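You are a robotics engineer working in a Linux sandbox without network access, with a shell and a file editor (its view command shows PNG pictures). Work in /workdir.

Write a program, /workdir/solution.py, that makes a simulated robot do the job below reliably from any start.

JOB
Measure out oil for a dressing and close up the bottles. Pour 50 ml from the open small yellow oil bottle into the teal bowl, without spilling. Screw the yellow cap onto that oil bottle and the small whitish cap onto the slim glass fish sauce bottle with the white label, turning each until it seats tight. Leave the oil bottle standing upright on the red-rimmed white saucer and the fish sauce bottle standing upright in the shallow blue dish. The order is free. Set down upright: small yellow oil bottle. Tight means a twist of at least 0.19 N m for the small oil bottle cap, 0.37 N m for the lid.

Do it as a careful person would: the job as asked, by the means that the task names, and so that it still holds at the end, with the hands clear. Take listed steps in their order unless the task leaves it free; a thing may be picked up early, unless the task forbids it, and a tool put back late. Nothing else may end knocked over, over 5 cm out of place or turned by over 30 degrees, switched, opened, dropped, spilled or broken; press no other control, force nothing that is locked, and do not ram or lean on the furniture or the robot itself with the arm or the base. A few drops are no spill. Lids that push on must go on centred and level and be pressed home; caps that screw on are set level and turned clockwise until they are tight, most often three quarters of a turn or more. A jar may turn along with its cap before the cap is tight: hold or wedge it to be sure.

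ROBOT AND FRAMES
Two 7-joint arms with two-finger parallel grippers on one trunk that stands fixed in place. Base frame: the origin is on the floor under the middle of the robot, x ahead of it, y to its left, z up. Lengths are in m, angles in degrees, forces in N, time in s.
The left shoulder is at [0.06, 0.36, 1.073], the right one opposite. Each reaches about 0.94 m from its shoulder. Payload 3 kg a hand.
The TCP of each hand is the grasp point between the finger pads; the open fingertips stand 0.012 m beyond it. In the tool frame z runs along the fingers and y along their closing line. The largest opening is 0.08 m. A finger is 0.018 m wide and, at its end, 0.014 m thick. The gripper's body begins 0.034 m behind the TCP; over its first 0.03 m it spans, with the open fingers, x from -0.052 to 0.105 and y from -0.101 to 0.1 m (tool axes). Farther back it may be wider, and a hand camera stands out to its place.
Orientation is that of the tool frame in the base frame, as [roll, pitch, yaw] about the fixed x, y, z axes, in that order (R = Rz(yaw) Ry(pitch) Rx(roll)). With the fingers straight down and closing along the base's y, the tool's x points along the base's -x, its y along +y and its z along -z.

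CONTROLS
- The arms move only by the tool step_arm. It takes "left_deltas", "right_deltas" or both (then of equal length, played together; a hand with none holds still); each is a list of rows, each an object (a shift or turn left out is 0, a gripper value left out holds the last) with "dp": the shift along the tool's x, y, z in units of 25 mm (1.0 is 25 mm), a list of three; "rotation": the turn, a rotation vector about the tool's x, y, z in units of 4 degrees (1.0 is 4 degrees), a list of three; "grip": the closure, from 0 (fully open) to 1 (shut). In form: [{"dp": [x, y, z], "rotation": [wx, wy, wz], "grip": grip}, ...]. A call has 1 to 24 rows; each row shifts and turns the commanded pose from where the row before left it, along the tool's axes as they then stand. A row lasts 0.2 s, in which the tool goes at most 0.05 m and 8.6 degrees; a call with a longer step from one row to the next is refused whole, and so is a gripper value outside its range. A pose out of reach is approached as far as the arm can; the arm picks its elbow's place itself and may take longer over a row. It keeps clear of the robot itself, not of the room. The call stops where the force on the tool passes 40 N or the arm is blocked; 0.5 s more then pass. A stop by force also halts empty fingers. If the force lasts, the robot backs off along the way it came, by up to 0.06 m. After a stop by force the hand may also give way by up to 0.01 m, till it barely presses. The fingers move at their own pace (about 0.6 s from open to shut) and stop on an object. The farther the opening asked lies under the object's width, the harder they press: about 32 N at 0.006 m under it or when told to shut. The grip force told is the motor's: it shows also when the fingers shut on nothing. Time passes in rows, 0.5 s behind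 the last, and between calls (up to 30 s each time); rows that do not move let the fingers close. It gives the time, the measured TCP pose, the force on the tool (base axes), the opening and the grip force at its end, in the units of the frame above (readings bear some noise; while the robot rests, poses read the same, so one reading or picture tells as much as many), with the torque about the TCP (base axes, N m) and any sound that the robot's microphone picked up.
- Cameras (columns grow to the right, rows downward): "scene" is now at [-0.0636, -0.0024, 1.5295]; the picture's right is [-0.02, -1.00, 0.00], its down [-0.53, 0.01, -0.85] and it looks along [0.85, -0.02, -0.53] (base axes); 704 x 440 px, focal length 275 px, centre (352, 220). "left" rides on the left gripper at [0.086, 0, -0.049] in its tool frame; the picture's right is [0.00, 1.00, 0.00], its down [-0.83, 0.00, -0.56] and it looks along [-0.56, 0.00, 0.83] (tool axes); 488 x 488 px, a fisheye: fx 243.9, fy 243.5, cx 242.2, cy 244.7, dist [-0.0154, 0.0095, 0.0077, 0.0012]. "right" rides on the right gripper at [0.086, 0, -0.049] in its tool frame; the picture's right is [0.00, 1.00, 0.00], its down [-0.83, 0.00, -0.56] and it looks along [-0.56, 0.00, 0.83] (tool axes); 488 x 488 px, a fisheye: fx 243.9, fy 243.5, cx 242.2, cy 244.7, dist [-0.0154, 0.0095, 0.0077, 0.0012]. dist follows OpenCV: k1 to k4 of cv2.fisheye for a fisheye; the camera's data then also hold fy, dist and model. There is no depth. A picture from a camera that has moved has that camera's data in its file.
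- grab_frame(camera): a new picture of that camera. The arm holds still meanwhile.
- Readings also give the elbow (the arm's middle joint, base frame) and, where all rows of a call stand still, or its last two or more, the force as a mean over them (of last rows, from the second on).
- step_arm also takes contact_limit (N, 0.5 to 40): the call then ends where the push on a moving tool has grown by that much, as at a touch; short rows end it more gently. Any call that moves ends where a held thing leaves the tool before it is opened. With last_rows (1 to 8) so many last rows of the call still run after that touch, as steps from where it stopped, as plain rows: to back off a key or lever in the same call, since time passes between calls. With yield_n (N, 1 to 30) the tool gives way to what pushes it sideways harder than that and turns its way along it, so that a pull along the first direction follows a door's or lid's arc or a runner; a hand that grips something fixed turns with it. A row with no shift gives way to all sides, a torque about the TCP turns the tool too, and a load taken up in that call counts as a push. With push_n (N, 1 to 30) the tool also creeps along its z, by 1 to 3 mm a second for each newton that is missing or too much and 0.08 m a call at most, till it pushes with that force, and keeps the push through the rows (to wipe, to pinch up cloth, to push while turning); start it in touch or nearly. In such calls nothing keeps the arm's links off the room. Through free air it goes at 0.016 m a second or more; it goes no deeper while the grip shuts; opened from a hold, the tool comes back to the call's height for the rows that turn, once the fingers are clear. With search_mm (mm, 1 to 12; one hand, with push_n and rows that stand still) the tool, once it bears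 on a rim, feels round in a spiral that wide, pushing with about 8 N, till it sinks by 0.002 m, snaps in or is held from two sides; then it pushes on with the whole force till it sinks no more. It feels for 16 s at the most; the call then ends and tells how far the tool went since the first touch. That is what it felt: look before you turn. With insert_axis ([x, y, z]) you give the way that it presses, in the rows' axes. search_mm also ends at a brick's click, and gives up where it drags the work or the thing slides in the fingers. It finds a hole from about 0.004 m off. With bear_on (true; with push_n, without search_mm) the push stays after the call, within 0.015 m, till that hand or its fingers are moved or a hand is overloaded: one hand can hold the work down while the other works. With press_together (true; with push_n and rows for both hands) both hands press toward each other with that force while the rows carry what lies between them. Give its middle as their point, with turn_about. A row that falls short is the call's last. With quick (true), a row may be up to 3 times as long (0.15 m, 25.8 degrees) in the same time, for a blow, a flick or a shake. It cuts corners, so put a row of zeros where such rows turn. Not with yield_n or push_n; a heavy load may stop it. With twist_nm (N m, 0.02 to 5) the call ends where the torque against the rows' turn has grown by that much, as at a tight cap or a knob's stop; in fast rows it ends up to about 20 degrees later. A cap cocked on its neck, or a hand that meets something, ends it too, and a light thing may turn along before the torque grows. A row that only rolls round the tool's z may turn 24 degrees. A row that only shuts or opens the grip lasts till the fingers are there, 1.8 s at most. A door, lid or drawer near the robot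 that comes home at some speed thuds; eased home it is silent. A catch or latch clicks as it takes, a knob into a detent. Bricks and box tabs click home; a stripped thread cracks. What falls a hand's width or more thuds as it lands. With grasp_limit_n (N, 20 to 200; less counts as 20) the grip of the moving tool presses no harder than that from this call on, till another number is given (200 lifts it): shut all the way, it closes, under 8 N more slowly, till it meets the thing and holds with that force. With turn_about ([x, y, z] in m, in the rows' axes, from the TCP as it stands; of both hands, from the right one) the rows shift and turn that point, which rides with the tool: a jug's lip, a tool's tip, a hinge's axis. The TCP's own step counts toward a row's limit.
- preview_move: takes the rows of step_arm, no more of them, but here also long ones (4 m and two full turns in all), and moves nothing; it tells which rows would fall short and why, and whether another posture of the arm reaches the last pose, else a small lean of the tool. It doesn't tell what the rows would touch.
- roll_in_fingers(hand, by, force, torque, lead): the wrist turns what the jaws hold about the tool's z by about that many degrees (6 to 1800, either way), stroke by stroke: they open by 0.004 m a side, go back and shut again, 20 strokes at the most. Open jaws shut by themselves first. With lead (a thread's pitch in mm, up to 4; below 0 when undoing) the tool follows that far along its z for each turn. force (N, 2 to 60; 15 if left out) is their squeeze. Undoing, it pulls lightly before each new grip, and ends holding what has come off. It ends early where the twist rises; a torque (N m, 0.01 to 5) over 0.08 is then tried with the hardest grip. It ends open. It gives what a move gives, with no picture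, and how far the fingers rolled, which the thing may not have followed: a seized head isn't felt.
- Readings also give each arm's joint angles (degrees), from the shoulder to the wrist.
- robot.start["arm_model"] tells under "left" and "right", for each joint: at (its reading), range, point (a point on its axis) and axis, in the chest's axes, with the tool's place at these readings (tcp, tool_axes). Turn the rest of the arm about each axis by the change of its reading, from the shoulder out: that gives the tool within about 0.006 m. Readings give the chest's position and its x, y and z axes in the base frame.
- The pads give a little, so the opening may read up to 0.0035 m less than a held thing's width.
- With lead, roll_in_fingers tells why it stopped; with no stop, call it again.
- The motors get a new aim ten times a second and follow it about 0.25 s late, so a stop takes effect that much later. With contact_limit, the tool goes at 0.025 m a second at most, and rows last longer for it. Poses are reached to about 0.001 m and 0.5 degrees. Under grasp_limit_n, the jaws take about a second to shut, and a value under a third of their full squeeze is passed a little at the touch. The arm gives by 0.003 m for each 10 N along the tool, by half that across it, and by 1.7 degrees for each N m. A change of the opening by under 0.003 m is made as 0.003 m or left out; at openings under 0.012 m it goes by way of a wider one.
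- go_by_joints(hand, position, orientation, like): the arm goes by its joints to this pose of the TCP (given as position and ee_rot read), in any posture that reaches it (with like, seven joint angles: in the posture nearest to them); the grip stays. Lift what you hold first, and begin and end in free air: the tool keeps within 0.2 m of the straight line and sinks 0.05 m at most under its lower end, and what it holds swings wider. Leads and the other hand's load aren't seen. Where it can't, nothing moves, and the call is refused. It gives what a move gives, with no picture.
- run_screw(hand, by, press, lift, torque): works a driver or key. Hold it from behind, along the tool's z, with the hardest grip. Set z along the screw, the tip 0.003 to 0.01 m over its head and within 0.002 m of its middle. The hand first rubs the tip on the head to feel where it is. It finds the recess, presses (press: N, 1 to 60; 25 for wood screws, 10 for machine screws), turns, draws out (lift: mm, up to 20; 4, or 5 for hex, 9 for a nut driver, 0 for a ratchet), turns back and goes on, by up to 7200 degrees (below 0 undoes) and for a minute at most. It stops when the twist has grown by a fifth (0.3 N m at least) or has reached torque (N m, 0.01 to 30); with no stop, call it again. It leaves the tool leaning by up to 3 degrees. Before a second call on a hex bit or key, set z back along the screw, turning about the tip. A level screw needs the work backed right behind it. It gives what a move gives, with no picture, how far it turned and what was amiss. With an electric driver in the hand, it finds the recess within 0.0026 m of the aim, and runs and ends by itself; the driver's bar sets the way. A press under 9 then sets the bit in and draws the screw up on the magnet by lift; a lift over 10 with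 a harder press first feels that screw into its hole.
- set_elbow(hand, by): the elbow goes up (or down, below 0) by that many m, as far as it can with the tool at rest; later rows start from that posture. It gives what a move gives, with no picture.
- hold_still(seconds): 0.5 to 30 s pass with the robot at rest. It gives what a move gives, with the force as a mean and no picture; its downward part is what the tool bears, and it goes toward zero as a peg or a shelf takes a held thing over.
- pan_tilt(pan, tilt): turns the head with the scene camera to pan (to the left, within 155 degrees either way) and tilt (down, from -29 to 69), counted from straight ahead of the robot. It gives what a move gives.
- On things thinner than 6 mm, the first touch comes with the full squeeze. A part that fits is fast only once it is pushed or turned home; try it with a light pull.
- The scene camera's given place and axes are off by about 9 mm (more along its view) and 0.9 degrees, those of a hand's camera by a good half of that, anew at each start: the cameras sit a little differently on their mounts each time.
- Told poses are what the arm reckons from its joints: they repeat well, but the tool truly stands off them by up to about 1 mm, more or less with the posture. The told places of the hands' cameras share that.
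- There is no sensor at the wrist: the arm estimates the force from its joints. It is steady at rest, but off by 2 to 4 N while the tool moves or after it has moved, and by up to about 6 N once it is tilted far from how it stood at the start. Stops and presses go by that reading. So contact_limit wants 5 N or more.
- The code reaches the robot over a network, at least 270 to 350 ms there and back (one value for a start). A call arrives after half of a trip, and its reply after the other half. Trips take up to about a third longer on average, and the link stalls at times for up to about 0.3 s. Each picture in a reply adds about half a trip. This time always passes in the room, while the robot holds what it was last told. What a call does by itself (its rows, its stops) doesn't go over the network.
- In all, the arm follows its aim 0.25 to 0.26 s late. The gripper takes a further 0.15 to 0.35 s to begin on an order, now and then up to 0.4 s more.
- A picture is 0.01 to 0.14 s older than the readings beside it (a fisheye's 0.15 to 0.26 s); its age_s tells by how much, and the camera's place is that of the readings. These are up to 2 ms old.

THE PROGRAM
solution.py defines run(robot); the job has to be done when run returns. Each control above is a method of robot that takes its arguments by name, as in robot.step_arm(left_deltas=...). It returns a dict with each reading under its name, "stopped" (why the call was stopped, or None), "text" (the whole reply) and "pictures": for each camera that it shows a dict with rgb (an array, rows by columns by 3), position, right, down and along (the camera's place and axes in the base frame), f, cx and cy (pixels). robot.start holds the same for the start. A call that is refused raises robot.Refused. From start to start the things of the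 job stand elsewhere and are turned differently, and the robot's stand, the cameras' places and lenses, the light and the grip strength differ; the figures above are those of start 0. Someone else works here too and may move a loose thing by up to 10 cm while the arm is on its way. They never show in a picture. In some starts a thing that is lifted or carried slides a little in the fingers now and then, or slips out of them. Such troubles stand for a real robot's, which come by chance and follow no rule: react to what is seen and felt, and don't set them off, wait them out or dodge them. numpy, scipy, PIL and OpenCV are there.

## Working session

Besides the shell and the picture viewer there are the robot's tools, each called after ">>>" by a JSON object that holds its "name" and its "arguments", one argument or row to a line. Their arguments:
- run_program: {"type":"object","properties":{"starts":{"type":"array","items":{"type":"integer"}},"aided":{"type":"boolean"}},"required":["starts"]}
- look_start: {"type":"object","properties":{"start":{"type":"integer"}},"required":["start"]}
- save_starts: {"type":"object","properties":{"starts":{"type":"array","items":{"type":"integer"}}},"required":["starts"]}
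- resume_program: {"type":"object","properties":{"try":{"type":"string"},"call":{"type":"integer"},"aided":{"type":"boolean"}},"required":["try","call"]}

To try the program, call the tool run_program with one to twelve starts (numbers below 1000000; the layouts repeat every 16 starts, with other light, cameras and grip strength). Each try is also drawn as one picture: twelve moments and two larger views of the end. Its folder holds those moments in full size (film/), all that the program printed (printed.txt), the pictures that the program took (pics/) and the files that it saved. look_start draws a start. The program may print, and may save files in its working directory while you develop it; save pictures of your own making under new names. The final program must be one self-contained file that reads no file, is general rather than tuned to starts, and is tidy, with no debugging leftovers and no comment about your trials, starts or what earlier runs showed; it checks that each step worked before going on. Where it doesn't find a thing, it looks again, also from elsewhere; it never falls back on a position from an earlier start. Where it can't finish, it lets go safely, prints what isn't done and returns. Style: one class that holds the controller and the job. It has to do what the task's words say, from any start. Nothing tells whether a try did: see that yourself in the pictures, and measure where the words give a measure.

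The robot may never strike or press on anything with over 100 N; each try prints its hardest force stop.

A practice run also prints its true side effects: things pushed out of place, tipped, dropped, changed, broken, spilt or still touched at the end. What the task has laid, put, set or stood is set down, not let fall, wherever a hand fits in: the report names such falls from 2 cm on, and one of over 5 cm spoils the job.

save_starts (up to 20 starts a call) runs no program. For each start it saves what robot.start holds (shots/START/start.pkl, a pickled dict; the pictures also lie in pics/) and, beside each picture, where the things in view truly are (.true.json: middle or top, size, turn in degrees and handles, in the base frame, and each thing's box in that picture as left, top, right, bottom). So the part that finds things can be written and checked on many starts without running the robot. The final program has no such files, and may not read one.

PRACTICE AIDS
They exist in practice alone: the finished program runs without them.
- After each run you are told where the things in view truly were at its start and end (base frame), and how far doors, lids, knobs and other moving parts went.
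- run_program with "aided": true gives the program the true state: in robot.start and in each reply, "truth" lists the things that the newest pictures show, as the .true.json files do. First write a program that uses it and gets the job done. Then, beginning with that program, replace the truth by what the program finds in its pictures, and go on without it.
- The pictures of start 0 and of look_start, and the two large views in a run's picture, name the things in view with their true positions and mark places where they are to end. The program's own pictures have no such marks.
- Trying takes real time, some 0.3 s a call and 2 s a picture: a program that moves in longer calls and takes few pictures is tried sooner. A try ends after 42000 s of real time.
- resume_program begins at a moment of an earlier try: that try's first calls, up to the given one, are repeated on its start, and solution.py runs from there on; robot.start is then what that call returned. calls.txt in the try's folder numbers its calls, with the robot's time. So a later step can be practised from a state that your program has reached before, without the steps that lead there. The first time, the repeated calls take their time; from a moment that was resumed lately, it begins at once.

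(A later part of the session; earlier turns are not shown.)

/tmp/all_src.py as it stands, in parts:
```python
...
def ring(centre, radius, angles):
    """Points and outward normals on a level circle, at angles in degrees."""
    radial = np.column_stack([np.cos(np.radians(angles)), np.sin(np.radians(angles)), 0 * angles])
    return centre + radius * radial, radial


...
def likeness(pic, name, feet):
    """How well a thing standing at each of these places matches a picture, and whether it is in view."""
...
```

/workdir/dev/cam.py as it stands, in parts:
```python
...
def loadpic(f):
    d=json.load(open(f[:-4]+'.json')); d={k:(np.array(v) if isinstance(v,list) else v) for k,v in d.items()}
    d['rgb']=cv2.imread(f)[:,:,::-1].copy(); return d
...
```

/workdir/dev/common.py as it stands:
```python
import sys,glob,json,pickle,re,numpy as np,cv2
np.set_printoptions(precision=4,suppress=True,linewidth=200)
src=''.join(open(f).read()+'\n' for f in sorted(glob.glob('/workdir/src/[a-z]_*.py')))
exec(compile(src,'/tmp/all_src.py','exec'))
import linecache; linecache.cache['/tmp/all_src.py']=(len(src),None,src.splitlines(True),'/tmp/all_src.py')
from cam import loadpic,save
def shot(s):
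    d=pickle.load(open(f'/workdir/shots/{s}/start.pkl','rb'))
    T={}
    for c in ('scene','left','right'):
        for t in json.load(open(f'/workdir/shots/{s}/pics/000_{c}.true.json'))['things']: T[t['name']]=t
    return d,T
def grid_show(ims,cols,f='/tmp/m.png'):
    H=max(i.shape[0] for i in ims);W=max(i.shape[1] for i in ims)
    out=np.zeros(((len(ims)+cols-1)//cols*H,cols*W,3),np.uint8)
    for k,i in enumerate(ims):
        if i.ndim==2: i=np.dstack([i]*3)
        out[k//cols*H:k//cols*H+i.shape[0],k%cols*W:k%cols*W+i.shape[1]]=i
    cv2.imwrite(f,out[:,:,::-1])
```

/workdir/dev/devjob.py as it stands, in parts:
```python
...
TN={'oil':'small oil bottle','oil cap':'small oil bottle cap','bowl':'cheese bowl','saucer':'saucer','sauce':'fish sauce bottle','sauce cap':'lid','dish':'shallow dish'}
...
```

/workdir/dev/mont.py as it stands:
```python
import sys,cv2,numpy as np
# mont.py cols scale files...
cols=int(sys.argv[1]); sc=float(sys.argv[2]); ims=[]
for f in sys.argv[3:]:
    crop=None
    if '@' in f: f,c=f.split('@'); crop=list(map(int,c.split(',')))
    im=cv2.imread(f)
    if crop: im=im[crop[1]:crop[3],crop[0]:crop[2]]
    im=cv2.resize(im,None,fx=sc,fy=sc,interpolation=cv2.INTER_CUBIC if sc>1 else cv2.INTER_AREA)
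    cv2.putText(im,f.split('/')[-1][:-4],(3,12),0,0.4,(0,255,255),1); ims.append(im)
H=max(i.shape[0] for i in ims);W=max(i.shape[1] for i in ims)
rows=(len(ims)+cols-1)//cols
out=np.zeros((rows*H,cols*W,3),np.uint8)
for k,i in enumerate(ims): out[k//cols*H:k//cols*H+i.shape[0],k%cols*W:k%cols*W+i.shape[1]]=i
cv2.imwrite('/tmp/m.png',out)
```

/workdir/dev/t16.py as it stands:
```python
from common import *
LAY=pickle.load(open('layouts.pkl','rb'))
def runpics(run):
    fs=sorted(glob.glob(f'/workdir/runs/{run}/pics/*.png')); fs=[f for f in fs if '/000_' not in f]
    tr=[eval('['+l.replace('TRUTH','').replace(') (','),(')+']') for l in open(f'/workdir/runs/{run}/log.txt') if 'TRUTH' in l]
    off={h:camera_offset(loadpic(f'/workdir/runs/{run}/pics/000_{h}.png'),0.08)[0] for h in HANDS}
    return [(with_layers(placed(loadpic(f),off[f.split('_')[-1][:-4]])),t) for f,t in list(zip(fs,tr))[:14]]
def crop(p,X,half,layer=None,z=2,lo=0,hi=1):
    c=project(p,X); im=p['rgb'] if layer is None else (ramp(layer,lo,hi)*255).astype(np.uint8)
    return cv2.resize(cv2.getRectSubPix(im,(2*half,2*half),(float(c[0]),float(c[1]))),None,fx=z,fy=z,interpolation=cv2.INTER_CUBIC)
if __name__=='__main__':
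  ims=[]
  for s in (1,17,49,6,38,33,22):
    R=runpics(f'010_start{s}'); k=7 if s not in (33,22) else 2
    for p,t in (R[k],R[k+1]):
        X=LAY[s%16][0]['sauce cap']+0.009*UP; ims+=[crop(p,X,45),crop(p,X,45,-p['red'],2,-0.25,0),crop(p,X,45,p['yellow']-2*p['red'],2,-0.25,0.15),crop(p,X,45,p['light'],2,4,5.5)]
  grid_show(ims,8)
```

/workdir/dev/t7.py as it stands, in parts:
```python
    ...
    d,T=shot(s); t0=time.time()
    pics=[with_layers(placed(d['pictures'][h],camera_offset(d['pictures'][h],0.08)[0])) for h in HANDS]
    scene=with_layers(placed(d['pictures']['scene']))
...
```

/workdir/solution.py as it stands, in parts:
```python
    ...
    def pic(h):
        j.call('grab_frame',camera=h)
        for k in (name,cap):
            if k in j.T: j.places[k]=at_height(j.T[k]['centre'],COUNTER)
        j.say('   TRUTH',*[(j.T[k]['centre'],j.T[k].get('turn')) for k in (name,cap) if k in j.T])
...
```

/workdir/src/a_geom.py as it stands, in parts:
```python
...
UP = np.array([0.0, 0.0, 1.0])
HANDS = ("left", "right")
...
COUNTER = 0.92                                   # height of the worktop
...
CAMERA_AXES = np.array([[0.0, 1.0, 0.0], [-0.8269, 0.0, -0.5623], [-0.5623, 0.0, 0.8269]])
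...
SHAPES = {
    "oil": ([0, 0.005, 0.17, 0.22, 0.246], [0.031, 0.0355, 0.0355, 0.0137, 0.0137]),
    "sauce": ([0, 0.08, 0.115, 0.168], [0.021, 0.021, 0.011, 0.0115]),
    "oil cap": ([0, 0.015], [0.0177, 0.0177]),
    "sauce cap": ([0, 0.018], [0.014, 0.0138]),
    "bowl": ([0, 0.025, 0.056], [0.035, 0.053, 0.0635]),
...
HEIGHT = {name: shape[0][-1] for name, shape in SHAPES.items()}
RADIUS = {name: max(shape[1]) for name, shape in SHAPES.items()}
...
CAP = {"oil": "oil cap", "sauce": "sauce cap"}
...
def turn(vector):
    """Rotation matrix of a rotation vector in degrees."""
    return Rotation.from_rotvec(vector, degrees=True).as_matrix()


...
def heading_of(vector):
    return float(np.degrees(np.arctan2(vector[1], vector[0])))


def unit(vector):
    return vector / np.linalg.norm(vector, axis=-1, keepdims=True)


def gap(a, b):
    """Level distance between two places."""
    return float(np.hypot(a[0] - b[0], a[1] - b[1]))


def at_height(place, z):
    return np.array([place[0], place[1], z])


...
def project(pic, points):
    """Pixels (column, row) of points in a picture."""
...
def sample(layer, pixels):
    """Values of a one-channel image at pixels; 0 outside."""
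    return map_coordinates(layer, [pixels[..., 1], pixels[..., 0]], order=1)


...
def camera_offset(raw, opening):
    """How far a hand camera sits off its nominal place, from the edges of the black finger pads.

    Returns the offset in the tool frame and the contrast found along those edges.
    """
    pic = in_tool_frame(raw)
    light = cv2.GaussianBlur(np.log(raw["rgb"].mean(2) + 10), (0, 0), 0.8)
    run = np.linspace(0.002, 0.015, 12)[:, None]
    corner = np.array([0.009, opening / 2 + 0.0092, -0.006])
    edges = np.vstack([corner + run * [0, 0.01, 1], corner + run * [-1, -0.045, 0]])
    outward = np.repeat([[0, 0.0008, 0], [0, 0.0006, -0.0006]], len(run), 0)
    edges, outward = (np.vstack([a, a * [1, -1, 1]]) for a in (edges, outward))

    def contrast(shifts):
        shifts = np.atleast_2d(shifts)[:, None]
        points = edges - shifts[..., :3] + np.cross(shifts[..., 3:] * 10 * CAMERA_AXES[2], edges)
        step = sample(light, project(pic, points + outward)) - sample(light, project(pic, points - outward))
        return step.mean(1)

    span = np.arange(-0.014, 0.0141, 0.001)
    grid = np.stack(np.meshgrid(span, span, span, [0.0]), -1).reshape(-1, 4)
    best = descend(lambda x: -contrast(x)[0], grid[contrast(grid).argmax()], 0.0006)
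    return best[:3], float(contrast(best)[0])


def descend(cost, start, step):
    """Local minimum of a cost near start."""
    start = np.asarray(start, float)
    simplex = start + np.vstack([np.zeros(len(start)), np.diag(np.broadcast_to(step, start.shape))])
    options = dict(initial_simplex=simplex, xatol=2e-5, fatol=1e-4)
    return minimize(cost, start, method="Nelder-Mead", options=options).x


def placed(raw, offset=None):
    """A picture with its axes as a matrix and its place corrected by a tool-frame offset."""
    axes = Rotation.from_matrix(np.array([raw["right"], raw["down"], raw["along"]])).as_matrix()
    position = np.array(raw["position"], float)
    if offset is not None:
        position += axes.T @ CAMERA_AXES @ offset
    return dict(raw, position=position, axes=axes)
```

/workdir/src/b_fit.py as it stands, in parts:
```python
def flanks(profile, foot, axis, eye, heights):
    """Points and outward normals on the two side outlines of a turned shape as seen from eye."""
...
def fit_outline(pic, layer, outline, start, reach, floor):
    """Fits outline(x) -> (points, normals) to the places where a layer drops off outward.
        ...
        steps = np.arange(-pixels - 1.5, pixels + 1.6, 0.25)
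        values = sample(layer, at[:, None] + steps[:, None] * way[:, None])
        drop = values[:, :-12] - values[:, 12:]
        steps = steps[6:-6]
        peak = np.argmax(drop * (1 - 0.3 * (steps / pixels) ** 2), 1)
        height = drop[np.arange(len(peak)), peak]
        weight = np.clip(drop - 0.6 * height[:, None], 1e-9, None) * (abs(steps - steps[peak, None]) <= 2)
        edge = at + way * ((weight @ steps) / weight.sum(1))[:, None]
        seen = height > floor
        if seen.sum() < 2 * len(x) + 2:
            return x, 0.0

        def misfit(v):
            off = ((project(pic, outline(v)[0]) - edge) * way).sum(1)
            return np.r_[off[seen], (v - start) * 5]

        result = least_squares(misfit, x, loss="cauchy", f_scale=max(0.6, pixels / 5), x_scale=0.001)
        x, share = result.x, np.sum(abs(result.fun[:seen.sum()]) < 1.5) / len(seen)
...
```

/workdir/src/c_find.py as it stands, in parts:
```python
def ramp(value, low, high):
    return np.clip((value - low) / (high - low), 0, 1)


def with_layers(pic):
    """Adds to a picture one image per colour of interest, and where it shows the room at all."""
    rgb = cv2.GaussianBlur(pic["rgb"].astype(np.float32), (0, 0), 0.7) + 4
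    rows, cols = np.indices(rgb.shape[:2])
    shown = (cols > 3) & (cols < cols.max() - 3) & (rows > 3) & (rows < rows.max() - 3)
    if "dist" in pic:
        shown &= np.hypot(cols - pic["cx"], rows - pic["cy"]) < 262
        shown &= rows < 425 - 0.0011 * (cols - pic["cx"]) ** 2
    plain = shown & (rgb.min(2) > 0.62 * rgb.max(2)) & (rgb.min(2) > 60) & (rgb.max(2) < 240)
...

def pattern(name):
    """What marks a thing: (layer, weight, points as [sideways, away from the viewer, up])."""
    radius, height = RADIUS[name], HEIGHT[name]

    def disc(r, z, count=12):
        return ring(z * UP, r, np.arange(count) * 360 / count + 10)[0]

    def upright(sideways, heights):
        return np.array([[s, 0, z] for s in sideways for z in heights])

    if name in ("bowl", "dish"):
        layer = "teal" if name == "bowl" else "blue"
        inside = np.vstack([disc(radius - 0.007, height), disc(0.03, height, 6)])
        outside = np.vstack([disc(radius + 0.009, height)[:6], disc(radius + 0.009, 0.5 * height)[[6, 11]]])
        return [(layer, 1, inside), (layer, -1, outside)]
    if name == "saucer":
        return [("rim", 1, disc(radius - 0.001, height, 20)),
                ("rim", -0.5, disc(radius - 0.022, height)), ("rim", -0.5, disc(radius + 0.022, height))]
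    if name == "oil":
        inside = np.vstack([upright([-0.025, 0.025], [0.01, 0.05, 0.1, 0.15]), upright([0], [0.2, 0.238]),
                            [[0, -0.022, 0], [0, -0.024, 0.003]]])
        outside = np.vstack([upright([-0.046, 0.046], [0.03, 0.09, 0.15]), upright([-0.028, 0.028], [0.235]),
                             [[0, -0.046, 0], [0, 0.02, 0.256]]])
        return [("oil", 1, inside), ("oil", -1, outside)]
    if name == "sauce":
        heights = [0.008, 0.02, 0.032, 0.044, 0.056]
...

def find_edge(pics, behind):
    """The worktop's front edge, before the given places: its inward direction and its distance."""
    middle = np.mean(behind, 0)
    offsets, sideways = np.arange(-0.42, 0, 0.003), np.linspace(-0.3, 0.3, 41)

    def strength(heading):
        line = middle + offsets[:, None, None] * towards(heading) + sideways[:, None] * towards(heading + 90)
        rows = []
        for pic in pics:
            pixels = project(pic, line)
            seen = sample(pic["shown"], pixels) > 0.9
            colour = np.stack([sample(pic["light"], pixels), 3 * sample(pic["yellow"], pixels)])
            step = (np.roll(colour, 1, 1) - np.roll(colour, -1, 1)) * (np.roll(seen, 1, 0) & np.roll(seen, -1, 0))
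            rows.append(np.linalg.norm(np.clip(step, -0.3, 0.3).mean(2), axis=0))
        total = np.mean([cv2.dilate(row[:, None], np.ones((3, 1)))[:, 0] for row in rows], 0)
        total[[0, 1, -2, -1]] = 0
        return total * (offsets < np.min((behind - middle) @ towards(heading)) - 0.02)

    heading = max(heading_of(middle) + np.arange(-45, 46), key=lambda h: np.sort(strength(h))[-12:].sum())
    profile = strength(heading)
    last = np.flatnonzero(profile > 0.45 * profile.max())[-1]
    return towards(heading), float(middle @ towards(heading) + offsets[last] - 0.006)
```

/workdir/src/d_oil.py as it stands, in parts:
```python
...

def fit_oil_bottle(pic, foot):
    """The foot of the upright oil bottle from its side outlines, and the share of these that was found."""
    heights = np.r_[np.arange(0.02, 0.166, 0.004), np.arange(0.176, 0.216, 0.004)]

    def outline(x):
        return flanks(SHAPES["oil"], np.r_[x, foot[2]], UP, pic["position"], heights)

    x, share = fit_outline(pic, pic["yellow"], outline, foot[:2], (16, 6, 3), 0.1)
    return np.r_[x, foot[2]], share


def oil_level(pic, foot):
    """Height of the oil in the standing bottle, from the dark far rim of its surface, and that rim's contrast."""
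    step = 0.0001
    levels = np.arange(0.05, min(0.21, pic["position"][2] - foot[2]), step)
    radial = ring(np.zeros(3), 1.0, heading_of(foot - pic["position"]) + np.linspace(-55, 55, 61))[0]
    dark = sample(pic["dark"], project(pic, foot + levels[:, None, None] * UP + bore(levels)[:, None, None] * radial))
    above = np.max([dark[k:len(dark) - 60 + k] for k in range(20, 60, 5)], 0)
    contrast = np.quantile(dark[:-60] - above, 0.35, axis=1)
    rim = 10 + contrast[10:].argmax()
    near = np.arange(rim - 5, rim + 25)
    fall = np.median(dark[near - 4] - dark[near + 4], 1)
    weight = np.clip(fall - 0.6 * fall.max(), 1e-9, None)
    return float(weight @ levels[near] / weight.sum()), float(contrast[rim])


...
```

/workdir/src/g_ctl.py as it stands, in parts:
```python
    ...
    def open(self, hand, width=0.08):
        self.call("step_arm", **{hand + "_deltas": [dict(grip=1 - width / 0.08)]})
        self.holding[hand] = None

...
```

```bash
cd /workdir; python - <<'E'
import re
p='/workdir/src/c_find.py'; s=open(p).read()
a=s.index('def with_layers'); b=s.index('def pattern')
s=s[:a]+'''def shown_area(pic):
    """Where a picture shows the room, and not the lens's border or the gripper's body."""
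    rows, cols = np.indices(pic["rgb"].shape[:2])
    shown = (cols > 3) & (cols < cols.max() - 3) & (rows > 3) & (rows < rows.max() - 3)
    if "dist" in pic:
        shown &= np.hypot(cols - pic["cx"], rows - pic["cy"]) < 262
        shown &= rows < 425 - 0.0011 * (cols - pic["cx"]) ** 2
    return shown


def colour_cast(pic):
    """A camera's colour cast, from the plain tones in a wide view of the kitchen."""
    rgb = cv2.GaussianBlur(pic["rgb"].astype(np.float32), (0, 0), 1.0)[shown_area(pic)] + 4
    cast = np.ones(3)
    for _ in range(3):
        even = rgb / cast
        plain = rgb[(even.min(1) > 0.62 * even.max(1)) & (rgb.min(1) > 60) & (rgb.max(1) < 240)]
        if len(plain) > 2000:
            cast = np.median(plain / plain.mean(1, keepdims=True), 0) / [1.04, 1.0, 0.96]
    return cast.astype(np.float32)


def with_layers(pic, cast):
    """Adds to a picture one image per colour of interest, and where it shows the room at all."""
    rgb = (cv2.GaussianBlur(pic["rgb"].astype(np.float32), (0, 0), 0.7) + 4) / cast
    r, g, b = np.moveaxis(rgb, 2, 0)
    yellow = (np.minimum(r, g) - b) / np.maximum(r, g)
    red = (r - g) / r
    light = np.log(rgb.min(2))
    window = 2 * int(np.clip(14 / (pic["position"][2] - COUNTER), 25, 100)) + 1
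    around = cv2.medianBlur(np.clip(rgb.min(2), 1, 255).astype(np.uint8), window).astype(np.float32)
    pale = ramp(light - np.log(around), 0.02, 0.3) * ramp(rgb.min(2) / rgb.max(2), 0.6, 0.75)
    brown = ramp(red, 0.13, 0.3) * ramp((g - b) / r, 0.02, 0.1) * ramp(yellow, 0.5, 0.35)
    rim = cv2.morphologyEx(red, cv2.MORPH_TOPHAT, np.ones((7, 7), np.uint8))
    layers = dict(
        yellow=yellow, red=red, light=light, pale=pale, dark=-np.log(r),
        cream=yellow - 2 * red + 0.2 * light,
        oil=ramp(yellow, 0.25, 0.5),
        teal=ramp((g - r) / g, 0.12, 0.4) * ramp((b - g) / g, 0.25, 0.1) * ramp(b / g, 0.55, 0.75),
        blue=ramp((b - r) / b, 0.15, 0.45) * ramp((b - g) / b, 0.08, 0.22),
        rim=ramp(cv2.dilate(rim, np.ones((3, 3), np.uint8)), 0.04, 0.2),
        body=np.maximum(pale, brown),
        shown=shown_area(pic).astype(np.float32))
    return dict(pic, **layers)


def without(pic, balls):
    """A picture in which the parts that these balls cover count as not shown."""
    shown = pic["shown"].copy()
    circle = ring(np.zeros(3), 1.0, np.arange(0, 360, 20))[0][:, :2]
    for ball in balls:
        sight = ball[:3] - pic["position"]
        if sight @ pic["axes"][2] > 1.5 * ball[3] and unit(sight) @ pic["axes"][2] > 0.2:
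            across = unit(np.cross(sight, pic["axes"][0]))
            outline = ball[:3] + ball[3] * circle @ [across, np.cross(unit(sight), across)]
            cv2.fillConvexPoly(shown, np.round(project(pic, outline)).astype(np.int32), 0.0)
    return dict(pic, shown=shown)


'''+s[b:]
s=s.replace('''        return [("rim", 1, disc(radius - 0.001, height, 20)),
                ("rim", -0.5, disc(radius - 0.022, height)), ("rim", -0.5, disc(radius + 0.022, height))]''','''        return [("rim", 0.9, disc(radius - 0.001, height, 20)),
                ("rim", -0.45, disc(radius - 0.022, height)), ("rim", -0.45, disc(radius + 0.022, height)),
                ("pale", 0.5, disc(radius - 0.012, 0.7 * height)), ("pale", -0.6, disc(radius + 0.012, 0.7 * height))]''')
open(p,'w').write(s)
p='/workdir/src/a_geom.py'; s=open(p).read()
s=s.replace('"sauce": ([0, 0.08, 0.115, 0.168], [0.021, 0.021, 0.011, 0.0115])','"sauce": ([0, 0.08, 0.095, 0.12, 0.135, 0.168], [0.021, 0.021, 0.019, 0.0124, 0.0113, 0.0113])')
open(p,'w').write(s)
E
cd dev; sed -i "s/0.08)\[0\])) for h in HANDS\]/0.08)[0]),colour_cast(d['pictures'][h])) for h in HANDS]/; /scene=with_layers/d" t7.py; (python t7.py 0 1 2 3 4 5 6 7 8 9 10 11 12 13 14 15 > /tmp/a.txt & python t7.py 16 17 18 19 20 21 22 23 24 25 26 27 28 29 30 31 > /tmp/b.txt; wait); cat /tmp/a.txt /tmp/b.txt | sed -E 's/ \| (bowl|oil cap|oil|dish|saucer|sauce cap|sauce)/ |/g; s/0\././g'; python mont.py 3 1 ../shots/26/pics/000_left.png ../shots/26/pics/000_right.png ../shots/26/pics/000_scene.png
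```

```text
0 | 7 1.00/.36 | 12 .76/.38 | 2 .96/.44 edge -5 .576 | 5 .78/.23 | -1 1.00/.32 | 2 1.02/.51 | 5 .94/.57 2.0s
1 | 4 1.00/.36 | 3 .85/.43 | 6 .96/.37 edge -6 .607 | 5 .75/.22 | -1 1.00/.38 | 4 .92/.60 | -1 .93/.43 1.9s
2 | 4 .95/.31 | 11 .75/.43 | 12 .91/.38 edge -2 .609 | 4 .86/.25 | 7 .97/.33 | 2 .95/.49 | 958 .58/.51 2.0s
3 | 8 .78/.30 | 5 .79/.37 | 9 .93/.43 edge 6 .625 | 7 .62/.30 | -1 .94/.23 | 5 1.04/.41 | -1 .99/.42 1.9s
4 | 6 .91/.33 | 9 .83/.40 | 7 .88/.34 edge 5 .570 | 6 .93/.28 | 5 .98/.23 | 6 .77/.73 | 3 .93/.50 1.9s
5 | 3 .82/.36 | 5 .77/.35 | 6 .95/.37 edge -7 .591 | 6 .59/.25 | -1 .69/.25 | 6 1.05/.58 | -1 .92/.58 1.8s
6 | 3 .88/.32 | 3 .82/.37 | 5 .89/.40 edge -2 .577 | 6 .70/.28 | -1 .95/.29 | 2 .87/.60 | 9 .80/.64 1.9s
7 | 3 .91/.38 | 9 .74/.28 | 5 .95/.37 edge 2 .547 | 9 .72/.26 | 5 .98/.22 | 7 .83/.59 | 5 .86/.54 1.9s
8 | 6 .96/.31 | 2 .73/.28 | 4 .85/.42 edge -2 .546 | 9 .63/.26 | 7 .59/.21 | 5 1.00/.59 | 4 .90/.45 1.8s
9 | 8 .99/.35 | 2 .79/.39 | 6 .89/.41 edge -6 .554 | 5 .69/.21 | -1 1.00/.32 | 8 1.01/.64 | -1 .90/.59 1.8s
10 | 13 .97/.34 | 9 .86/.46 | 4 .91/.39 edge 39 .637 | 18 .64/.30 | -1 .99/.31 | 8 1.03/.52 | -1 .53/.44 1.6s
11 | 4 .94/.38 | 10 .84/.36 | 8 .94/.42 edge 40 .545 | 7 .61/.21 | -1 .99/.23 | 1 1.00/.43 | -1 .51/.50 1.6s
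12 | 3 .71/.43 | 4 .78/.37 | 10 .79/.40 edge 4 .560 | 2 .63/.28 | 6 .95/.18 | 4 .73/.61 | 2 .90/.53 1.8s
13 | 6 .97/.34 | 3 .88/.40 | 1 .95/.35 edge -3 .576 | 6 .79/.29 | -1 1.00/.29 | 4 .86/.58 | -1 .55/.49 1.8s
14 | 4 .99/.36 | 8 .79/.33 | 7 .97/.40 edge 7 .548 | 11 .50/.25 | -1 .50/.24 | 4 .81/.48 | 4 .95/.60 1.8s
15 | 2 .92/.34 | 12 .65/.36 | 2 .86/.36 edge 6 .616 | 1 .77/.29 | 3 .97/.34 | 2 .93/.54 | 1 .74/.56 1.8s
16 | 7 .98/.35 | 4 .87/.41 | 6 .96/.40 edge -4 .576 | 9 .71/.22 | -1 1.00/.40 | 2 .92/.54 | -1 .93/.49 2.0s
17 | 4 .87/.38 | 3 .63/.40 | 6 .73/.46 edge -5 .604 | 10 .69/.24 | 3 .99/.33 | 7 .70/.53 | -1 .54/.44 1.9s
18 | 7 .95/.35 | 5 .72/.38 | 15 .91/.43 edge -3 .604 | 8 .84/.24 | -1 1.00/.34 | 9 .97/.54 | 14 .73/.49 1.9s
19 | 0 .77/.32 | 5 .84/.41 | 4 .68/.44 edge 5 .622 | 4 .46/.25 | -1 1.00/.27 | 1 .85/.56 | -1 .97/.48 1.9s
20 | 4 .98/.32 | 6 .76/.33 | 4 .93/.35 edge 4 .568 | 6 .90/.29 | 6 .99/.24 | 1 .77/.60 | 9 .78/.60 1.8s
21 | 11 .75/.33 | 8 .75/.38 | 11 .84/.42 edge -6 .586 | 10 .40/.21 | -1 .49/.27 | 6 .99/.62 | -1 .88/.42 1.8s
22 | 5 .99/.35 | 5 .89/.39 | 5 .95/.42 edge -1 .571 | 9 .75/.26 | -1 1.00/.37 | 2 .88/.51 | 9 .90/.60 1.8s
23 | 3 .80/.37 | 1 .78/.32 | 5 .91/.38 edge 3 .544 | 5 .71/.26 | 6 .62/.23 | 3 .86/.57 | 3 .89/.57 1.9s
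24 | 2 .86/.33 | 2 .79/.37 | 4 .92/.40 edge -2 .546 | 5 .47/.27 | -1 .50/.27 | 1 1.00/.67 | 9 .94/.45 1.8s
25 | 2 1.00/.32 | 2 .86/.40 | 2 .91/.35 edge -6 .559 | 2 .91/.25 | 1 1.00/.29 | 3 .97/.53 | 5 .94/.56 1.8s
26 | 31 .62/.38 | 48 .50/.49 | 4 .69/.35 edge 40 .638 | 8 .74/.21 | -1 .44/.37 | 26 .50/.39 | -1 .43/.39 1.6s
27 | 4 1.00/.35 | 4 .86/.57 | 8 .92/.40 edge 40 .546 | 2 .62/.21 | 4 .99/.28 | 6 .97/.39 | 3 .64/.54 1.6s
28 | 2 .60/.22 | 4 .78/.35 | 4 .86/.39 edge 4 .560 | 6 .59/.25 | 5 .98/.24 | 4 .89/.55 | 7 .94/.52 1.8s
29 | 2 .97/.36 | 3 .64/.37 | 1 .95/.37 edge -3 .573 | 2 .71/.19 | 6 .96/.25 | 6 .81/.64 | -1 .52/.41 1.9s
30 | 8 .98/.34 | 4 .78/.37 | 4 .97/.41 edge 7 .541 | 4 .64/.27 | -1 .26/.25 | 3 .86/.55 | 3 .98/.60 1.9s
31 | 2 .98/.34 | 5 .82/.41 | 2 .96/.38 edge 6 .616 | 4 .81/.28 | -1 1.00/.21 | 2 .96/.51 | 1 .93/.54 1.9s
```

View /tmp/m.png

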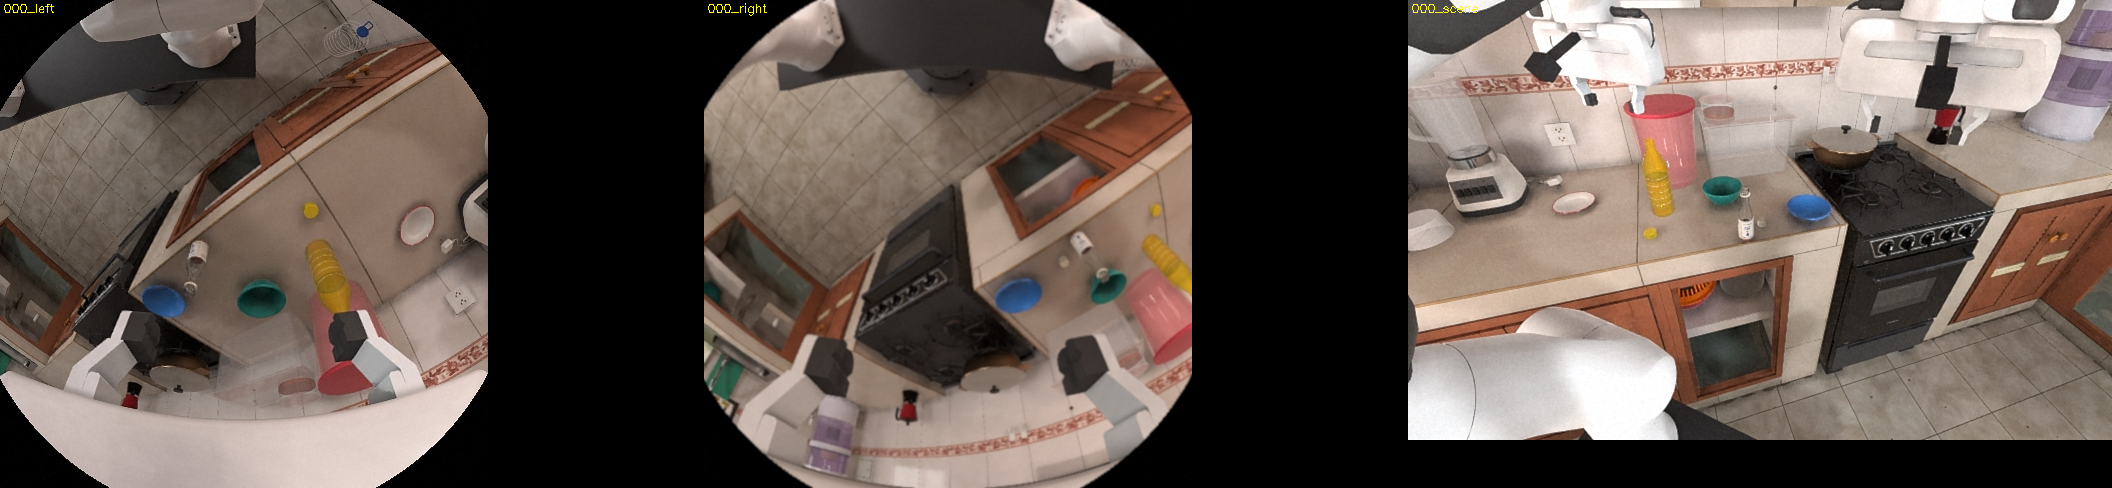

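```bash
cd /workdir/dev; cat > t19.py <<'E'
from common import *
from devjob import TN
for s in range(int(sys.argv[1]),int(sys.argv[2])):
    d,T=shot(s); line=str(s)
    for c in ('left','right','scene'):
        raw=d['pictures'][c]; off,con=camera_offset(raw,0.08) if c!='scene' else (None,0)
        p=with_layers(placed(raw,off),colour_cast(raw))
        for k in ('teal','blue','oil','rim','pale','body'): p[k]=cv2.GaussianBlur(p[k],(0,0),1.5)
        f=lambda x:-sum(likeness(dict(p,axes=turn(x)@p['axes']),n,at_height(T[TN[n]]['centre'],COUNTER)[None])[0][0] for n in TN if TN[n] in T)
        x=descend(f,[0,0,0],0.8); line+=f' | {x.round(1)} {-f([0,0,0]):.1f}>{-f(x):.1f}'+('' if off is None else f' {(off*1000).round()} {con:.2f}')
    print(re.sub(' +',' ',line))
E
(python t19.py 0 16 > /tmp/a.txt & python t19.py 16 32 > /tmp/b.txt; wait); cat /tmp/a.txt /tmp/b.txt | sed 's/\. / /g; s/[][]//g'
```

```text
0 |  0.3 -0.4 -0.4 4.6>5.1  1 -0 3. 1.09 | -0 -0.4 0.3 4.3>4.7  4 2 -5. 0.97 | -0 -0.3 -1.1 3.9>4.4
1 | -0 0.2 -0.4 4.0>4.1 -4 -3 5. 1.14 | -0.2 0.1 -0.4 3.7>3.7  5 0 -7. 0.99 |  0.1 -0.3 -0.6 3.3>3.6
2 |  0.2 -0.1 0.1 5.4>5.5 -1 -1 5. 1.08 | -0.1 -0.7 0.1 4.2>5.5 -6 6 5. 1.12 |  0.3 -0.6 -0.2 2.8>4.7
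3 | -0.2 -0.2 -0.3 3.5>3.7  8 2 -0. 1.07 | -0.3 -0.2 0.3 3.4>3.7 -1 2 8. 0.94 |  1 -0.2 0  1.6>3.6
4 |  0.2 -0.1 0.1 5.9>6.1  1 2 -2. 1.10 | -0.5 0 0.5 4.5>5.2 -1 2 -2. 1.02 | -1.2 0.1 -0.4 1.9>4.8
5 |  0.2 -0.7 -0.1 3.2>3.9 -0 -3 -2. 1.08 |  0.2 -0 0.5 3.6>3.7 -2 0 -1. 1.03 |  0.8 -0.1 -0.8 1.7>3.2
6 |  0.3 -0.1 0.7 4.2>4.8 -4 -2 -0. 1.08 | -0.2 -0.4 0.5 4.3>4.7  5 2 -6. 1.04 |  0.4 0.4 -0.2 3.4>5.0
7 | -0.4 -0.5 0.4 5.0>5.7 -5 3 9. 1.09 |  0.5 -0.3 0  4.8>5.5 -6 1 1. 1.01 | -0.6 -0.1 0.4 3.2>4.7
8 |  0.1 -0.2 0.1 5.6>5.7  4 -1 4. 1.03 |  0.3 -0.5 -0.3 4.0>4.8  1 -0 -11. 1.01 | -0.9 0.3 -0.1 1.8>4.7
9 |  0.1 -0.3 0.4 3.8>4.0  3 -3 -7. 1.03 |  0.4 -0.1 -0.1 3.5>3.9 -4 -5 1. 1.04 |  1.1 0.7 -0.7 1.1>3.8
10 |  0.6 -0.5 -0.6 3.3>4.2 -9 -2 15. 1.04 | 0.5 0.4 0  3.0>3.4 -2 4 -1. 1.09 |  0.2 0.4 -0.6 2.8>3.6
11 |  0.2 -0.4 0.1 3.7>4.0 10 -4 -9. 1.02 | 0.4 0.2 1.1 3.2>3.4  4 3 -5. 1.05 | -1 -0.8 -0.8 1.5>3.7
12 |  0.2 -0.1 -0.8 4.7>5.0  1 -3 2. 1.03 |  0.2 -0.3 0.1 5.0>5.3  0 4 -1. 1.11 |  0.8 -0.3 0.4 2.4>4.7
13 |  0.2 0.2 -0.4 4.3>4.4 1 2 3. 1.12 |  0.2 0.1 -0.1 3.7>3.8  2 -4 -4. 0.99 |  0.8 0.7 -1.4 1.6>3.5
14 |  0.3 -0.1 -0.6 4.4>4.7  3 -3 8. 0.97 | -0.4 -0.8 -0.1 3.5>4.7 -4 6 5. 1.11 |  0.9 -0 0.3 2.2>4.2
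15 | -0.2 0.3 -0.1 5.6>5.9 -2 8 -1. 1.06 |  0.5 -0.2 0.1 4.8>5.2 -3 -4 2. 0.96 | -0.6 -0.1 0  3.7>5.4
16 |  0.1 -0.2 -0.8 3.8>4.1 -1 -5 5. 1.05 |  0 -0.1 -0.5 3.7>3.8  2 -3 3. 0.93 |  0.3 0.3 -0.9 3.1>4.1
17 | -0.1 -0.6 -1  3.8>5.0  4 3 -14. 0.89 |  0.1 0 -0.8 4.1>4.5 -2 -6 -7. 1.11 |  0.5 -0.4 0.1 2.7>4.8
18 |  0.6 -0.2 0.4 3.5>4.5  0 8 -8. 1.04 | 0.5 0.4 0.1 4.1>4.6  2 2 -7. 1.08 |  1.2 0.1 -0.3 1.3>4.2
19 |  0.4 -0.7 -0.4 2.6>3.0 -5 2 -4. 1.11 | -0.1 0.1 0.1 3.6>3.6  1 8 -4. 0.98 |  0.6 0.6 -0.6 1.8>3.8
20 |  0.6 -0.4 0.3 4.4>5.2 -5 -2 5. 0.98 |  0.1 -0.4 -0.2 4.7>5.0 -0 -6 2. 1.00 | -0.4 0.2 -1.4 3.8>5.5
21 | -0.3 -0.6 0.6 3.0>3.9  2 -2 -0. 1.07 |  0.5 0.1 -0.3 3.2>3.7  3 -4 -6. 1.00 |  0.4 -0.8 0.2 1.5>3.1
22 |  0.5 -0.4 0.1 4.0>4.8  5 2 -7. 1.05 |  0.2 0.1 -0.2 4.6>4.8 -4 -2 4. 1.05 | 0.4 0.6 1  3.4>4.4
23 |  0.5 -0 -0  4.8>5.3 -5 -1 5. 1.10 |  0.1 -0.4 -0.4 4.3>4.6 -1 -0 3. 1.06 | -0.4 -1.3 -0.7 0.6>5.3
24 |  0.4 -0.2 0.2 3.8>4.5 -4 -0 -5. 1.10 | 0 0.2 0.5 4.7>4.8 -1 0 6. 1.02 | -0.1 0.1 0.2 3.5>3.6
25 |  0.1 -0 0.1 6.2>6.2 -6 1 13. 1.06 | 0.2 0 0.4 5.4>5.5  4 -2 4. 1.07 | 0.8 0.4 0.4 2.4>5.2
26 |  0.3 -0.1 -0.4 3.9>4.2  1 -1 -5. 1.14 |  0.7 2.5 -0  0.1>3.1 14 13 4. 0.56 | -0.4 -0.1 0  3.3>3.8
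27 |  0.2 -0.2 0.1 5.1>5.3 -1 -3 -2. 1.00 | -0.1 -0.3 -0.2 4.8>5.0 -3 -3 0. 1.03 |  0.3 -0.1 -0.5 4.4>4.9
28 | -0.1 -0.3 -0  5.1>5.3 -0 -1 -1. 1.12 |  0.2 0.3 -0.6 4.5>5.3 -0 2 7. 0.94 | -0.2 0.6 -0.2 3.1>4.8
29 | -0.3 -0.2 -0.2 4.7>5.0  3 1 -3. 0.92 |  0.2 -0.2 -0.5 4.0>4.5  6 1 -11. 1.04 | -0.1 -0.9 -0.5 2.4>4.5
30 | 0.3 0.1 0.2 4.6>4.8 4 1 1. 1.06 |  0.5 0 -0.1 4.4>4.8 -10 3 10. 1.05 |  0.2 -0.4 -0.2 3.7>4.6
31 | -0 0.2 -0.3 5.0>5.2 -4 -1 6. 1.12 |  0.2 -0.2 -0.1 4.5>4.6 -0 -1 0. 1.03 | -1.9 0.5 1.1 1.1>4.3
```

```bash
cd /workdir; python - <<'E'
p='/workdir/src/a_geom.py'; s=open(p).read()
s=s.replace('''    grid = np.stack(np.meshgrid(span, span, span, [0.0]), -1).reshape(-1, 4)
''','''    grid = np.stack(np.meshgrid(span, span, 2.2 * span), -1).reshape(-1, 3) @ np.c_[CAMERA_AXES, np.zeros(3)]
''')
open(p,'w').write(s)
p='/workdir/src/d_oil.py'; s=open(p).read()
a=s.index('def fit_oil_bottle'); b=s.index('def oil_level')
s=s[:a]+s[b:]
open(p,'w').write(s)
p='/workdir/src/c_find.py'; s=open(p).read()
a=s.index('def find_edge')
s=s[:a]+'''def grid_around(place, reach, step):
    """Places on a level grid, up to a distance from a place."""
    span = step * np.arange(-int(reach / step), int(reach / step) + 1)
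    grid = np.stack(np.meshgrid(span, span, [0.0]), -1).reshape(-1, 3)
    return place + grid[np.linalg.norm(grid, axis=1) <= reach]


def fit_place(pic, name, foot):
    """The foot of a thing from its outline in a close view, and the share of that outline that was found."""
    if name == "sauce":
        return fit_glass_bottle(pic, foot)
    eye, radius, height = pic["position"], RADIUS[name], HEIGHT[name]
    away = heading_of(foot - eye)

    def outline(x):
        base = np.r_[x, foot[2]]
        if name == "oil":
            heights = np.r_[np.arange(0.02, 0.166, 0.004), np.arange(0.176, 0.216, 0.004)]
            return flanks((SHAPES["oil"][0], np.add(SHAPES["oil"][1], 0.0004)), base, UP, eye, heights)
        if name == "saucer":
            return ring(base + height * UP, radius - 0.003, np.arange(0, 360, 6))
        if name in ("bowl", "dish"):
            return ring(base + (height - 0.001) * UP, radius, away + np.arange(-100, 101, 4))
        parts = [ring(base + (height - 0.001) * UP, radius - 0.0005, away + np.arange(-80, 81, 8)),
                 ring(base, radius, away + np.arange(100, 261, 8)),
                 flanks(SHAPES[name], base, UP, eye, np.linspace(0.002, height - 0.002, 6))]
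        return tuple(np.vstack(part) for part in zip(*parts))

    layer, floor = {"oil": ("yellow", 0.1), "oil cap": ("yellow", 0.1), "sauce cap": ("cream", 0.04),
                    "saucer": ("light", 0.15), "bowl": ("teal", 0.3), "dish": ("blue", 0.3)}[name]
    pixels = np.clip(0.007 * pic["f"] / np.linalg.norm(foot + height / 2 * UP - eye), 5, 16)
    x, share = fit_outline(pic, pic[layer], outline, foot[:2], (pixels, 5, 3), floor)
    return np.r_[x, foot[2]], share


def fit_glass_bottle(pic, foot):
    """The foot of the fish sauce bottle from the edges of its collar, glass and label, and how clear these are."""
    eye = pic["position"]
    front = heading_of(eye - foot) + np.linspace(-60, 60, 13)
    collar = [flanks(([0, 1], [0.0136, 0.0136]), foot, UP, eye, np.linspace(0.1487, 0.152, 10))]
    collar += [(ring(foot + z * UP, 0.0136, front)[0], np.tile(way, (13, 1))) for z, way in ((0.148, -UP), (0.1527, UP))]
    glass = [flanks(SHAPES["sauce"], foot, UP, eye, np.r_[np.arange(0.01, 0.14, 0.004), 0.158, 0.162]),
             (ring(foot + 0.009 * UP, RADIUS["sauce"], front)[0], np.tile(-UP, (13, 1)))]

    def steps(parts, shifts):
        points, normals = (np.vstack(part) for part in zip(*parts))
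        way = 1.3 * unit(project(pic, points + 0.0003 * normals) - project(pic, points))
        at = project(pic, points + shifts[:, None])
        seen = sample(pic["shown"], at)
        return [(sample(pic[layer], at - way) - sample(pic[layer], at + way)) * seen for layer in ("light", "yellow")]

    def clarity(shifts):
        light, yellow = steps(collar, shifts)
        bright = np.tanh((light + 2 * abs(yellow)) / 0.3).mean(1)
        light, yellow = steps(glass, shifts)
        return (bright + np.tanh(np.hypot(light, 2 * yellow) / 0.2).mean(1)) / 2

    shift = np.zeros(3)
    for reach, step in ((0.1 * gap(foot, eye), 0.0007), (0.001, 0.0002)):
        shifts = grid_around(shift, min(reach, 0.016), step)
        scores = clarity(shifts)
        shift = shifts[scores.argmax()]
    return foot + shift, float(scores.max())


'''+s[a:]
open(p,'w').write(s)
p='/workdir/src/b_fit.py'; s=open(p).read()
s=s.replace("        seen = height > floor\n","        seen = (height > floor) & (sample(pic[\"shown\"], edge) > 0.5)\n")
open(p,'w').write(s)
E
cd dev; python - <<'E'
s=open('t16.py').read()
s=s.replace("    return [(with_layers(placed(loadpic(f),off[f.split('_')[-1][:-4]])),t)","    cast={h:colour_cast(loadpic(f'/workdir/runs/{run}/pics/000_{h}.png')) for h in HANDS}\n    return [(with_layers(placed(loadpic(f),off[f.split('_')[-1][:-4]]),cast[f.split('_')[-1][:-4]]),t)")
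open('t16.py','w').write(s)
E
cat > t20.py <<'E'
from t16 import *
from devjob import TN
def test(p,n,true):
    G=grid_around(true+[0.0013,0.0011,0],0.125,0.004); sc,iv=likeness(p,n,G); i=sc.argmax(); far=np.linalg.norm(G-true,axis=1)>0.035
    if not iv[len(G)//2]: return '-'
    f,sh=fit_place(p,n,G[i] if gap(G[i],true)<0.02 else true); a=unit((true-p['position'])*[1,1,0]); e=(f-true)*1000
    return '%.0f %.2f/%.2f>%.1f,%.1f %.2f'%(gap(G[i],true)*1000,sc[~far].max(),sc[far].max(),e@a,e@np.cross(UP,a),sh)
if __name__=='__main__':
  for s in (1,17,49,6,38,7,23,55,71):
    R=runpics(f'010_start{s}'); n='sauce' if s%16!=7 else 'oil'; T={}
    for q in (s%16,s%16+16): T.update(shot(q)[1])
    tr=lambda k:at_height(T[TN[k]]['centre'],COUNTER) if TN[k] in T else LAY[s%16][0][k]
    print(s,n,' | '.join(test(R[k][0],n,at_height(R[k][1][0][0],COUNTER)) for k in range(2,7)))
    print('   cap',' | '.join(test(R[k][0],CAP[n],tr(CAP[n])) for k in (7,8)),*[f'|| {m} '+' | '.join(test(R[k][0],m,tr(m)) for k in ks) for m,ks in (('saucer',(0,)),('bowl',(2,)),('dish',(1,7)))])
E
python t20.py; python t19.py 26 27
```

```text
1 sauce 15 0.64/0.46>-3.5,-16.8 0.56 | 5 0.93/0.58>0.0,1.0 0.77 | 121 0.51/0.59>-2.7,0.8 0.56 | 18 0.58/0.51>2.7,-12.5 0.46 | 89 0.28/0.42>-0.4,0.1 0.41
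   cap 7 0.93/0.71>-3.9,2.6 0.93 | 4 0.85/0.60>-3.5,2.5 0.94 || saucer 3 1.04/0.14>-3.1,2.2 1.00 || bowl 11 0.37/0.35>-2.9,-4.3 0.00 || dish 2 1.00/0.56>2.7,-0.6 0.86 | -
17 sauce 107 0.18/0.30>-1.1,-14.2 0.28 | 5 0.96/0.71>0.3,2.3 0.74 | 69 0.69/0.73>0.4,1.7 0.60 | 32 0.66/0.60>0.6,1.8 0.51 | 55 0.31/0.51>0.4,1.1 0.55
   cap 7 0.94/0.68>-4.7,2.3 0.93 | 7 0.78/0.62>-4.0,2.7 0.93 || saucer 11 0.72/0.12>-9.9,-4.5 1.00 || bowl 43 0.49/0.51>-2.9,0.9 0.16 || dish 4 1.00/0.58>0.9,-2.5 0.88 | -
49 sauce 20 0.66/0.41>5.9,0.8 0.51 | 6 0.95/0.64>4.7,0.3 0.73 | 120 0.45/0.56>-0.2,-9.5 0.41 | 122 0.40/0.57>-3.0,-2.7 0.38 | 57 0.28/0.42>-1.9,0.6 0.45
   cap 6 0.94/0.71>-4.4,1.0 0.96 | 4 0.82/0.62>-3.1,1.8 0.91 || saucer 8 0.82/0.13>-7.5,3.8 1.00 || bowl 10 0.44/0.42>2.7,-8.9 0.12 || dish 3 1.00/0.57>2.1,-3.6 0.84 | -
6 sauce 15 0.69/0.40>-5.5,2.5 0.50 | 3 1.03/0.61>0.9,0.3 0.74 | 15 0.75/0.62>0.1,-1.1 0.53 | 10 0.63/0.53>-0.5,-0.4 0.46 | 81 0.22/0.49>-2.5,0.4 0.35
   cap 3 0.98/0.90>-0.4,-0.2 1.00 | 2 0.93/0.83>0.2,-0.2 1.00 || saucer 2 1.00/0.14>-0.3,0.2 1.00 || bowl 6 1.00/0.56>9.0,0.8 0.86 || dish 6 1.00/0.61>3.6,-7.1 0.96 | 7 0.78/0.57>2.7,-5.8 0.53
38 sauce 18 0.71/0.38>-7.4,2.6 0.50 | 4 1.04/0.58>1.4,0.9 0.74 | 7 0.73/0.47>-2.7,0.6 0.58 | 15 0.57/0.52>11.4,-1.2 0.37 | 50 0.30/0.46>-3.3,1.2 0.36
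   cap 7 0.97/0.75>-2.0,-0.2 1.00 | 2 0.91/0.70>-0.3,0.1 0.98 || saucer 10 1.10/0.15>-7.2,-8.4 1.00 || bowl 5 1.00/0.52>1.2,7.1 0.94 || dish 11 1.00/0.54>-6.1,-5.6 0.96 | 11 0.78/0.56>-2.9,-4.6 0.55
7 oil 13 0.73/0.62>-0.4,0.7 0.97 | 28 0.80/0.71>-0.7,-0.1 0.90 | 3 0.84/0.69>-0.9,-0.5 0.84 | 11 0.75/0.53>-1.5,-0.6 0.84 | -
   cap 7 1.00/0.00>1.8,-1.4 1.00 | 7 1.00/0.04>1.0,-0.9 1.00 || saucer 11 1.23/0.17>-3.1,-9.7 1.00 || bowl 3 1.00/0.53>4.3,1.0 0.71 || dish 11 1.00/0.54>-5.4,-6.2 0.96 | 31 0.97/0.94>-30.6,-6.3 0.29
23 oil 13 0.72/0.57>-2.7,0.7 0.95 | 13 0.88/0.64>-0.7,0.1 0.89 | 13 0.87/0.67>-0.6,0.1 0.82 | 11 0.79/0.50>-0.8,-0.3 0.84 | -
   cap 4 1.00/0.00>0.1,0.0 1.00 | 4 1.00/0.08>1.1,0.1 1.00 || saucer 3 1.19/0.17>-3.1,2.8 1.00 || bowl 3 0.94/0.48>0.7,-1.7 0.75 || dish 3 1.00/0.56>1.4,-4.7 0.98 | 11 0.91/0.48>3.8,8.2 0.43
55 oil 14 0.79/0.58>-2.2,-0.9 0.97 | 13 0.90/0.62>-1.2,-0.9 0.94 | 13 0.86/0.67>-0.8,-0.9 0.88 | 11 0.81/0.50>-1.4,-0.8 0.91 | -
   cap 4 1.00/0.00>-0.2,-0.1 1.00 | 4 1.00/0.00>-0.2,0.6 1.00 || saucer 7 1.06/0.16>-4.1,-4.0 1.00 || bowl 4 0.89/0.51>-0.6,-0.4 0.49 || dish 4 1.00/0.52>-1.7,0.7 0.94 | 15 0.91/0.64>34.3,-0.1 0.51
71 oil 5 0.69/0.60>-0.6,-0.2 0.97 | 3 0.84/0.63>-1.1,-0.9 0.92 | 9 0.87/0.66>-0.9,-0.8 0.91 | 11 0.75/0.55>-1.9,-1.0 0.95 | -
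   cap 4 1.00/0.00>-0.6,0.4 1.00 | 4 1.00/0.02>0.4,-0.2 1.00 || saucer 6 1.26/0.16>-0.5,4.8 1.00 || bowl 2 1.00/0.52>3.6,-1.4 0.86 || dish 7 1.00/0.53>-4.5,-1.4 0.96 | 24 0.96/0.70>-16.8,3.4 1.00
26 | [ 0.3 -0.1 -0.4] 3.9>4.2 [ 1. -1. -5.] 1.14 | [0.2 0.4 0.5] 3.2>3.4 [-9. -4. 16.] 1.00 | [-0.4 -0.1 0. ] 3.3>3.8
```

```bash
cd /workdir/dev; cat > t21.py <<'E'
from t16 import *
ims=[]
for s in (1,17,49,6,38):
    R=runpics(f'010_start{s}'); p,t=R[6]; foot=at_height(t[0][0],COUNTER); eye=p['position']
    front = heading_of(eye - foot) + np.linspace(-60, 60, 7)
    P=np.vstack([flanks(([0, 1], [0.0136, 0.0136]), foot, UP, eye, np.linspace(0.1487, 0.152, 3))[0]]+[ring(foot + z * UP, 0.0136, front)[0] for z in (0.148,0.1527)]+[flanks(SHAPES['sauce'],foot,UP,eye,np.array([.135,.14,.145,.158]))[0]])
    im=cv2.resize(p['rgb'][30:150,140:350],None,fx=3,fy=3,interpolation=cv2.INTER_CUBIC)
    for u,v in (project(p,P)-[140,30]+0.5)*3-0.5: cv2.circle(im,(int(round(u)),int(round(v))),1,(255,0,0),-1)
    ims.append(im)
    p,t=R[10]; ims.append(crop(p,foot+0.168*UP,60,None,3)); p,t=R[11]; ims[-1]=np.hstack([ims[-2],ims[-1],crop(p,foot+0.168*UP,60,None,3)]); del ims[-2]
grid_show(ims[1:],1)
E
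python t21.py
```

```text
(no output)
```

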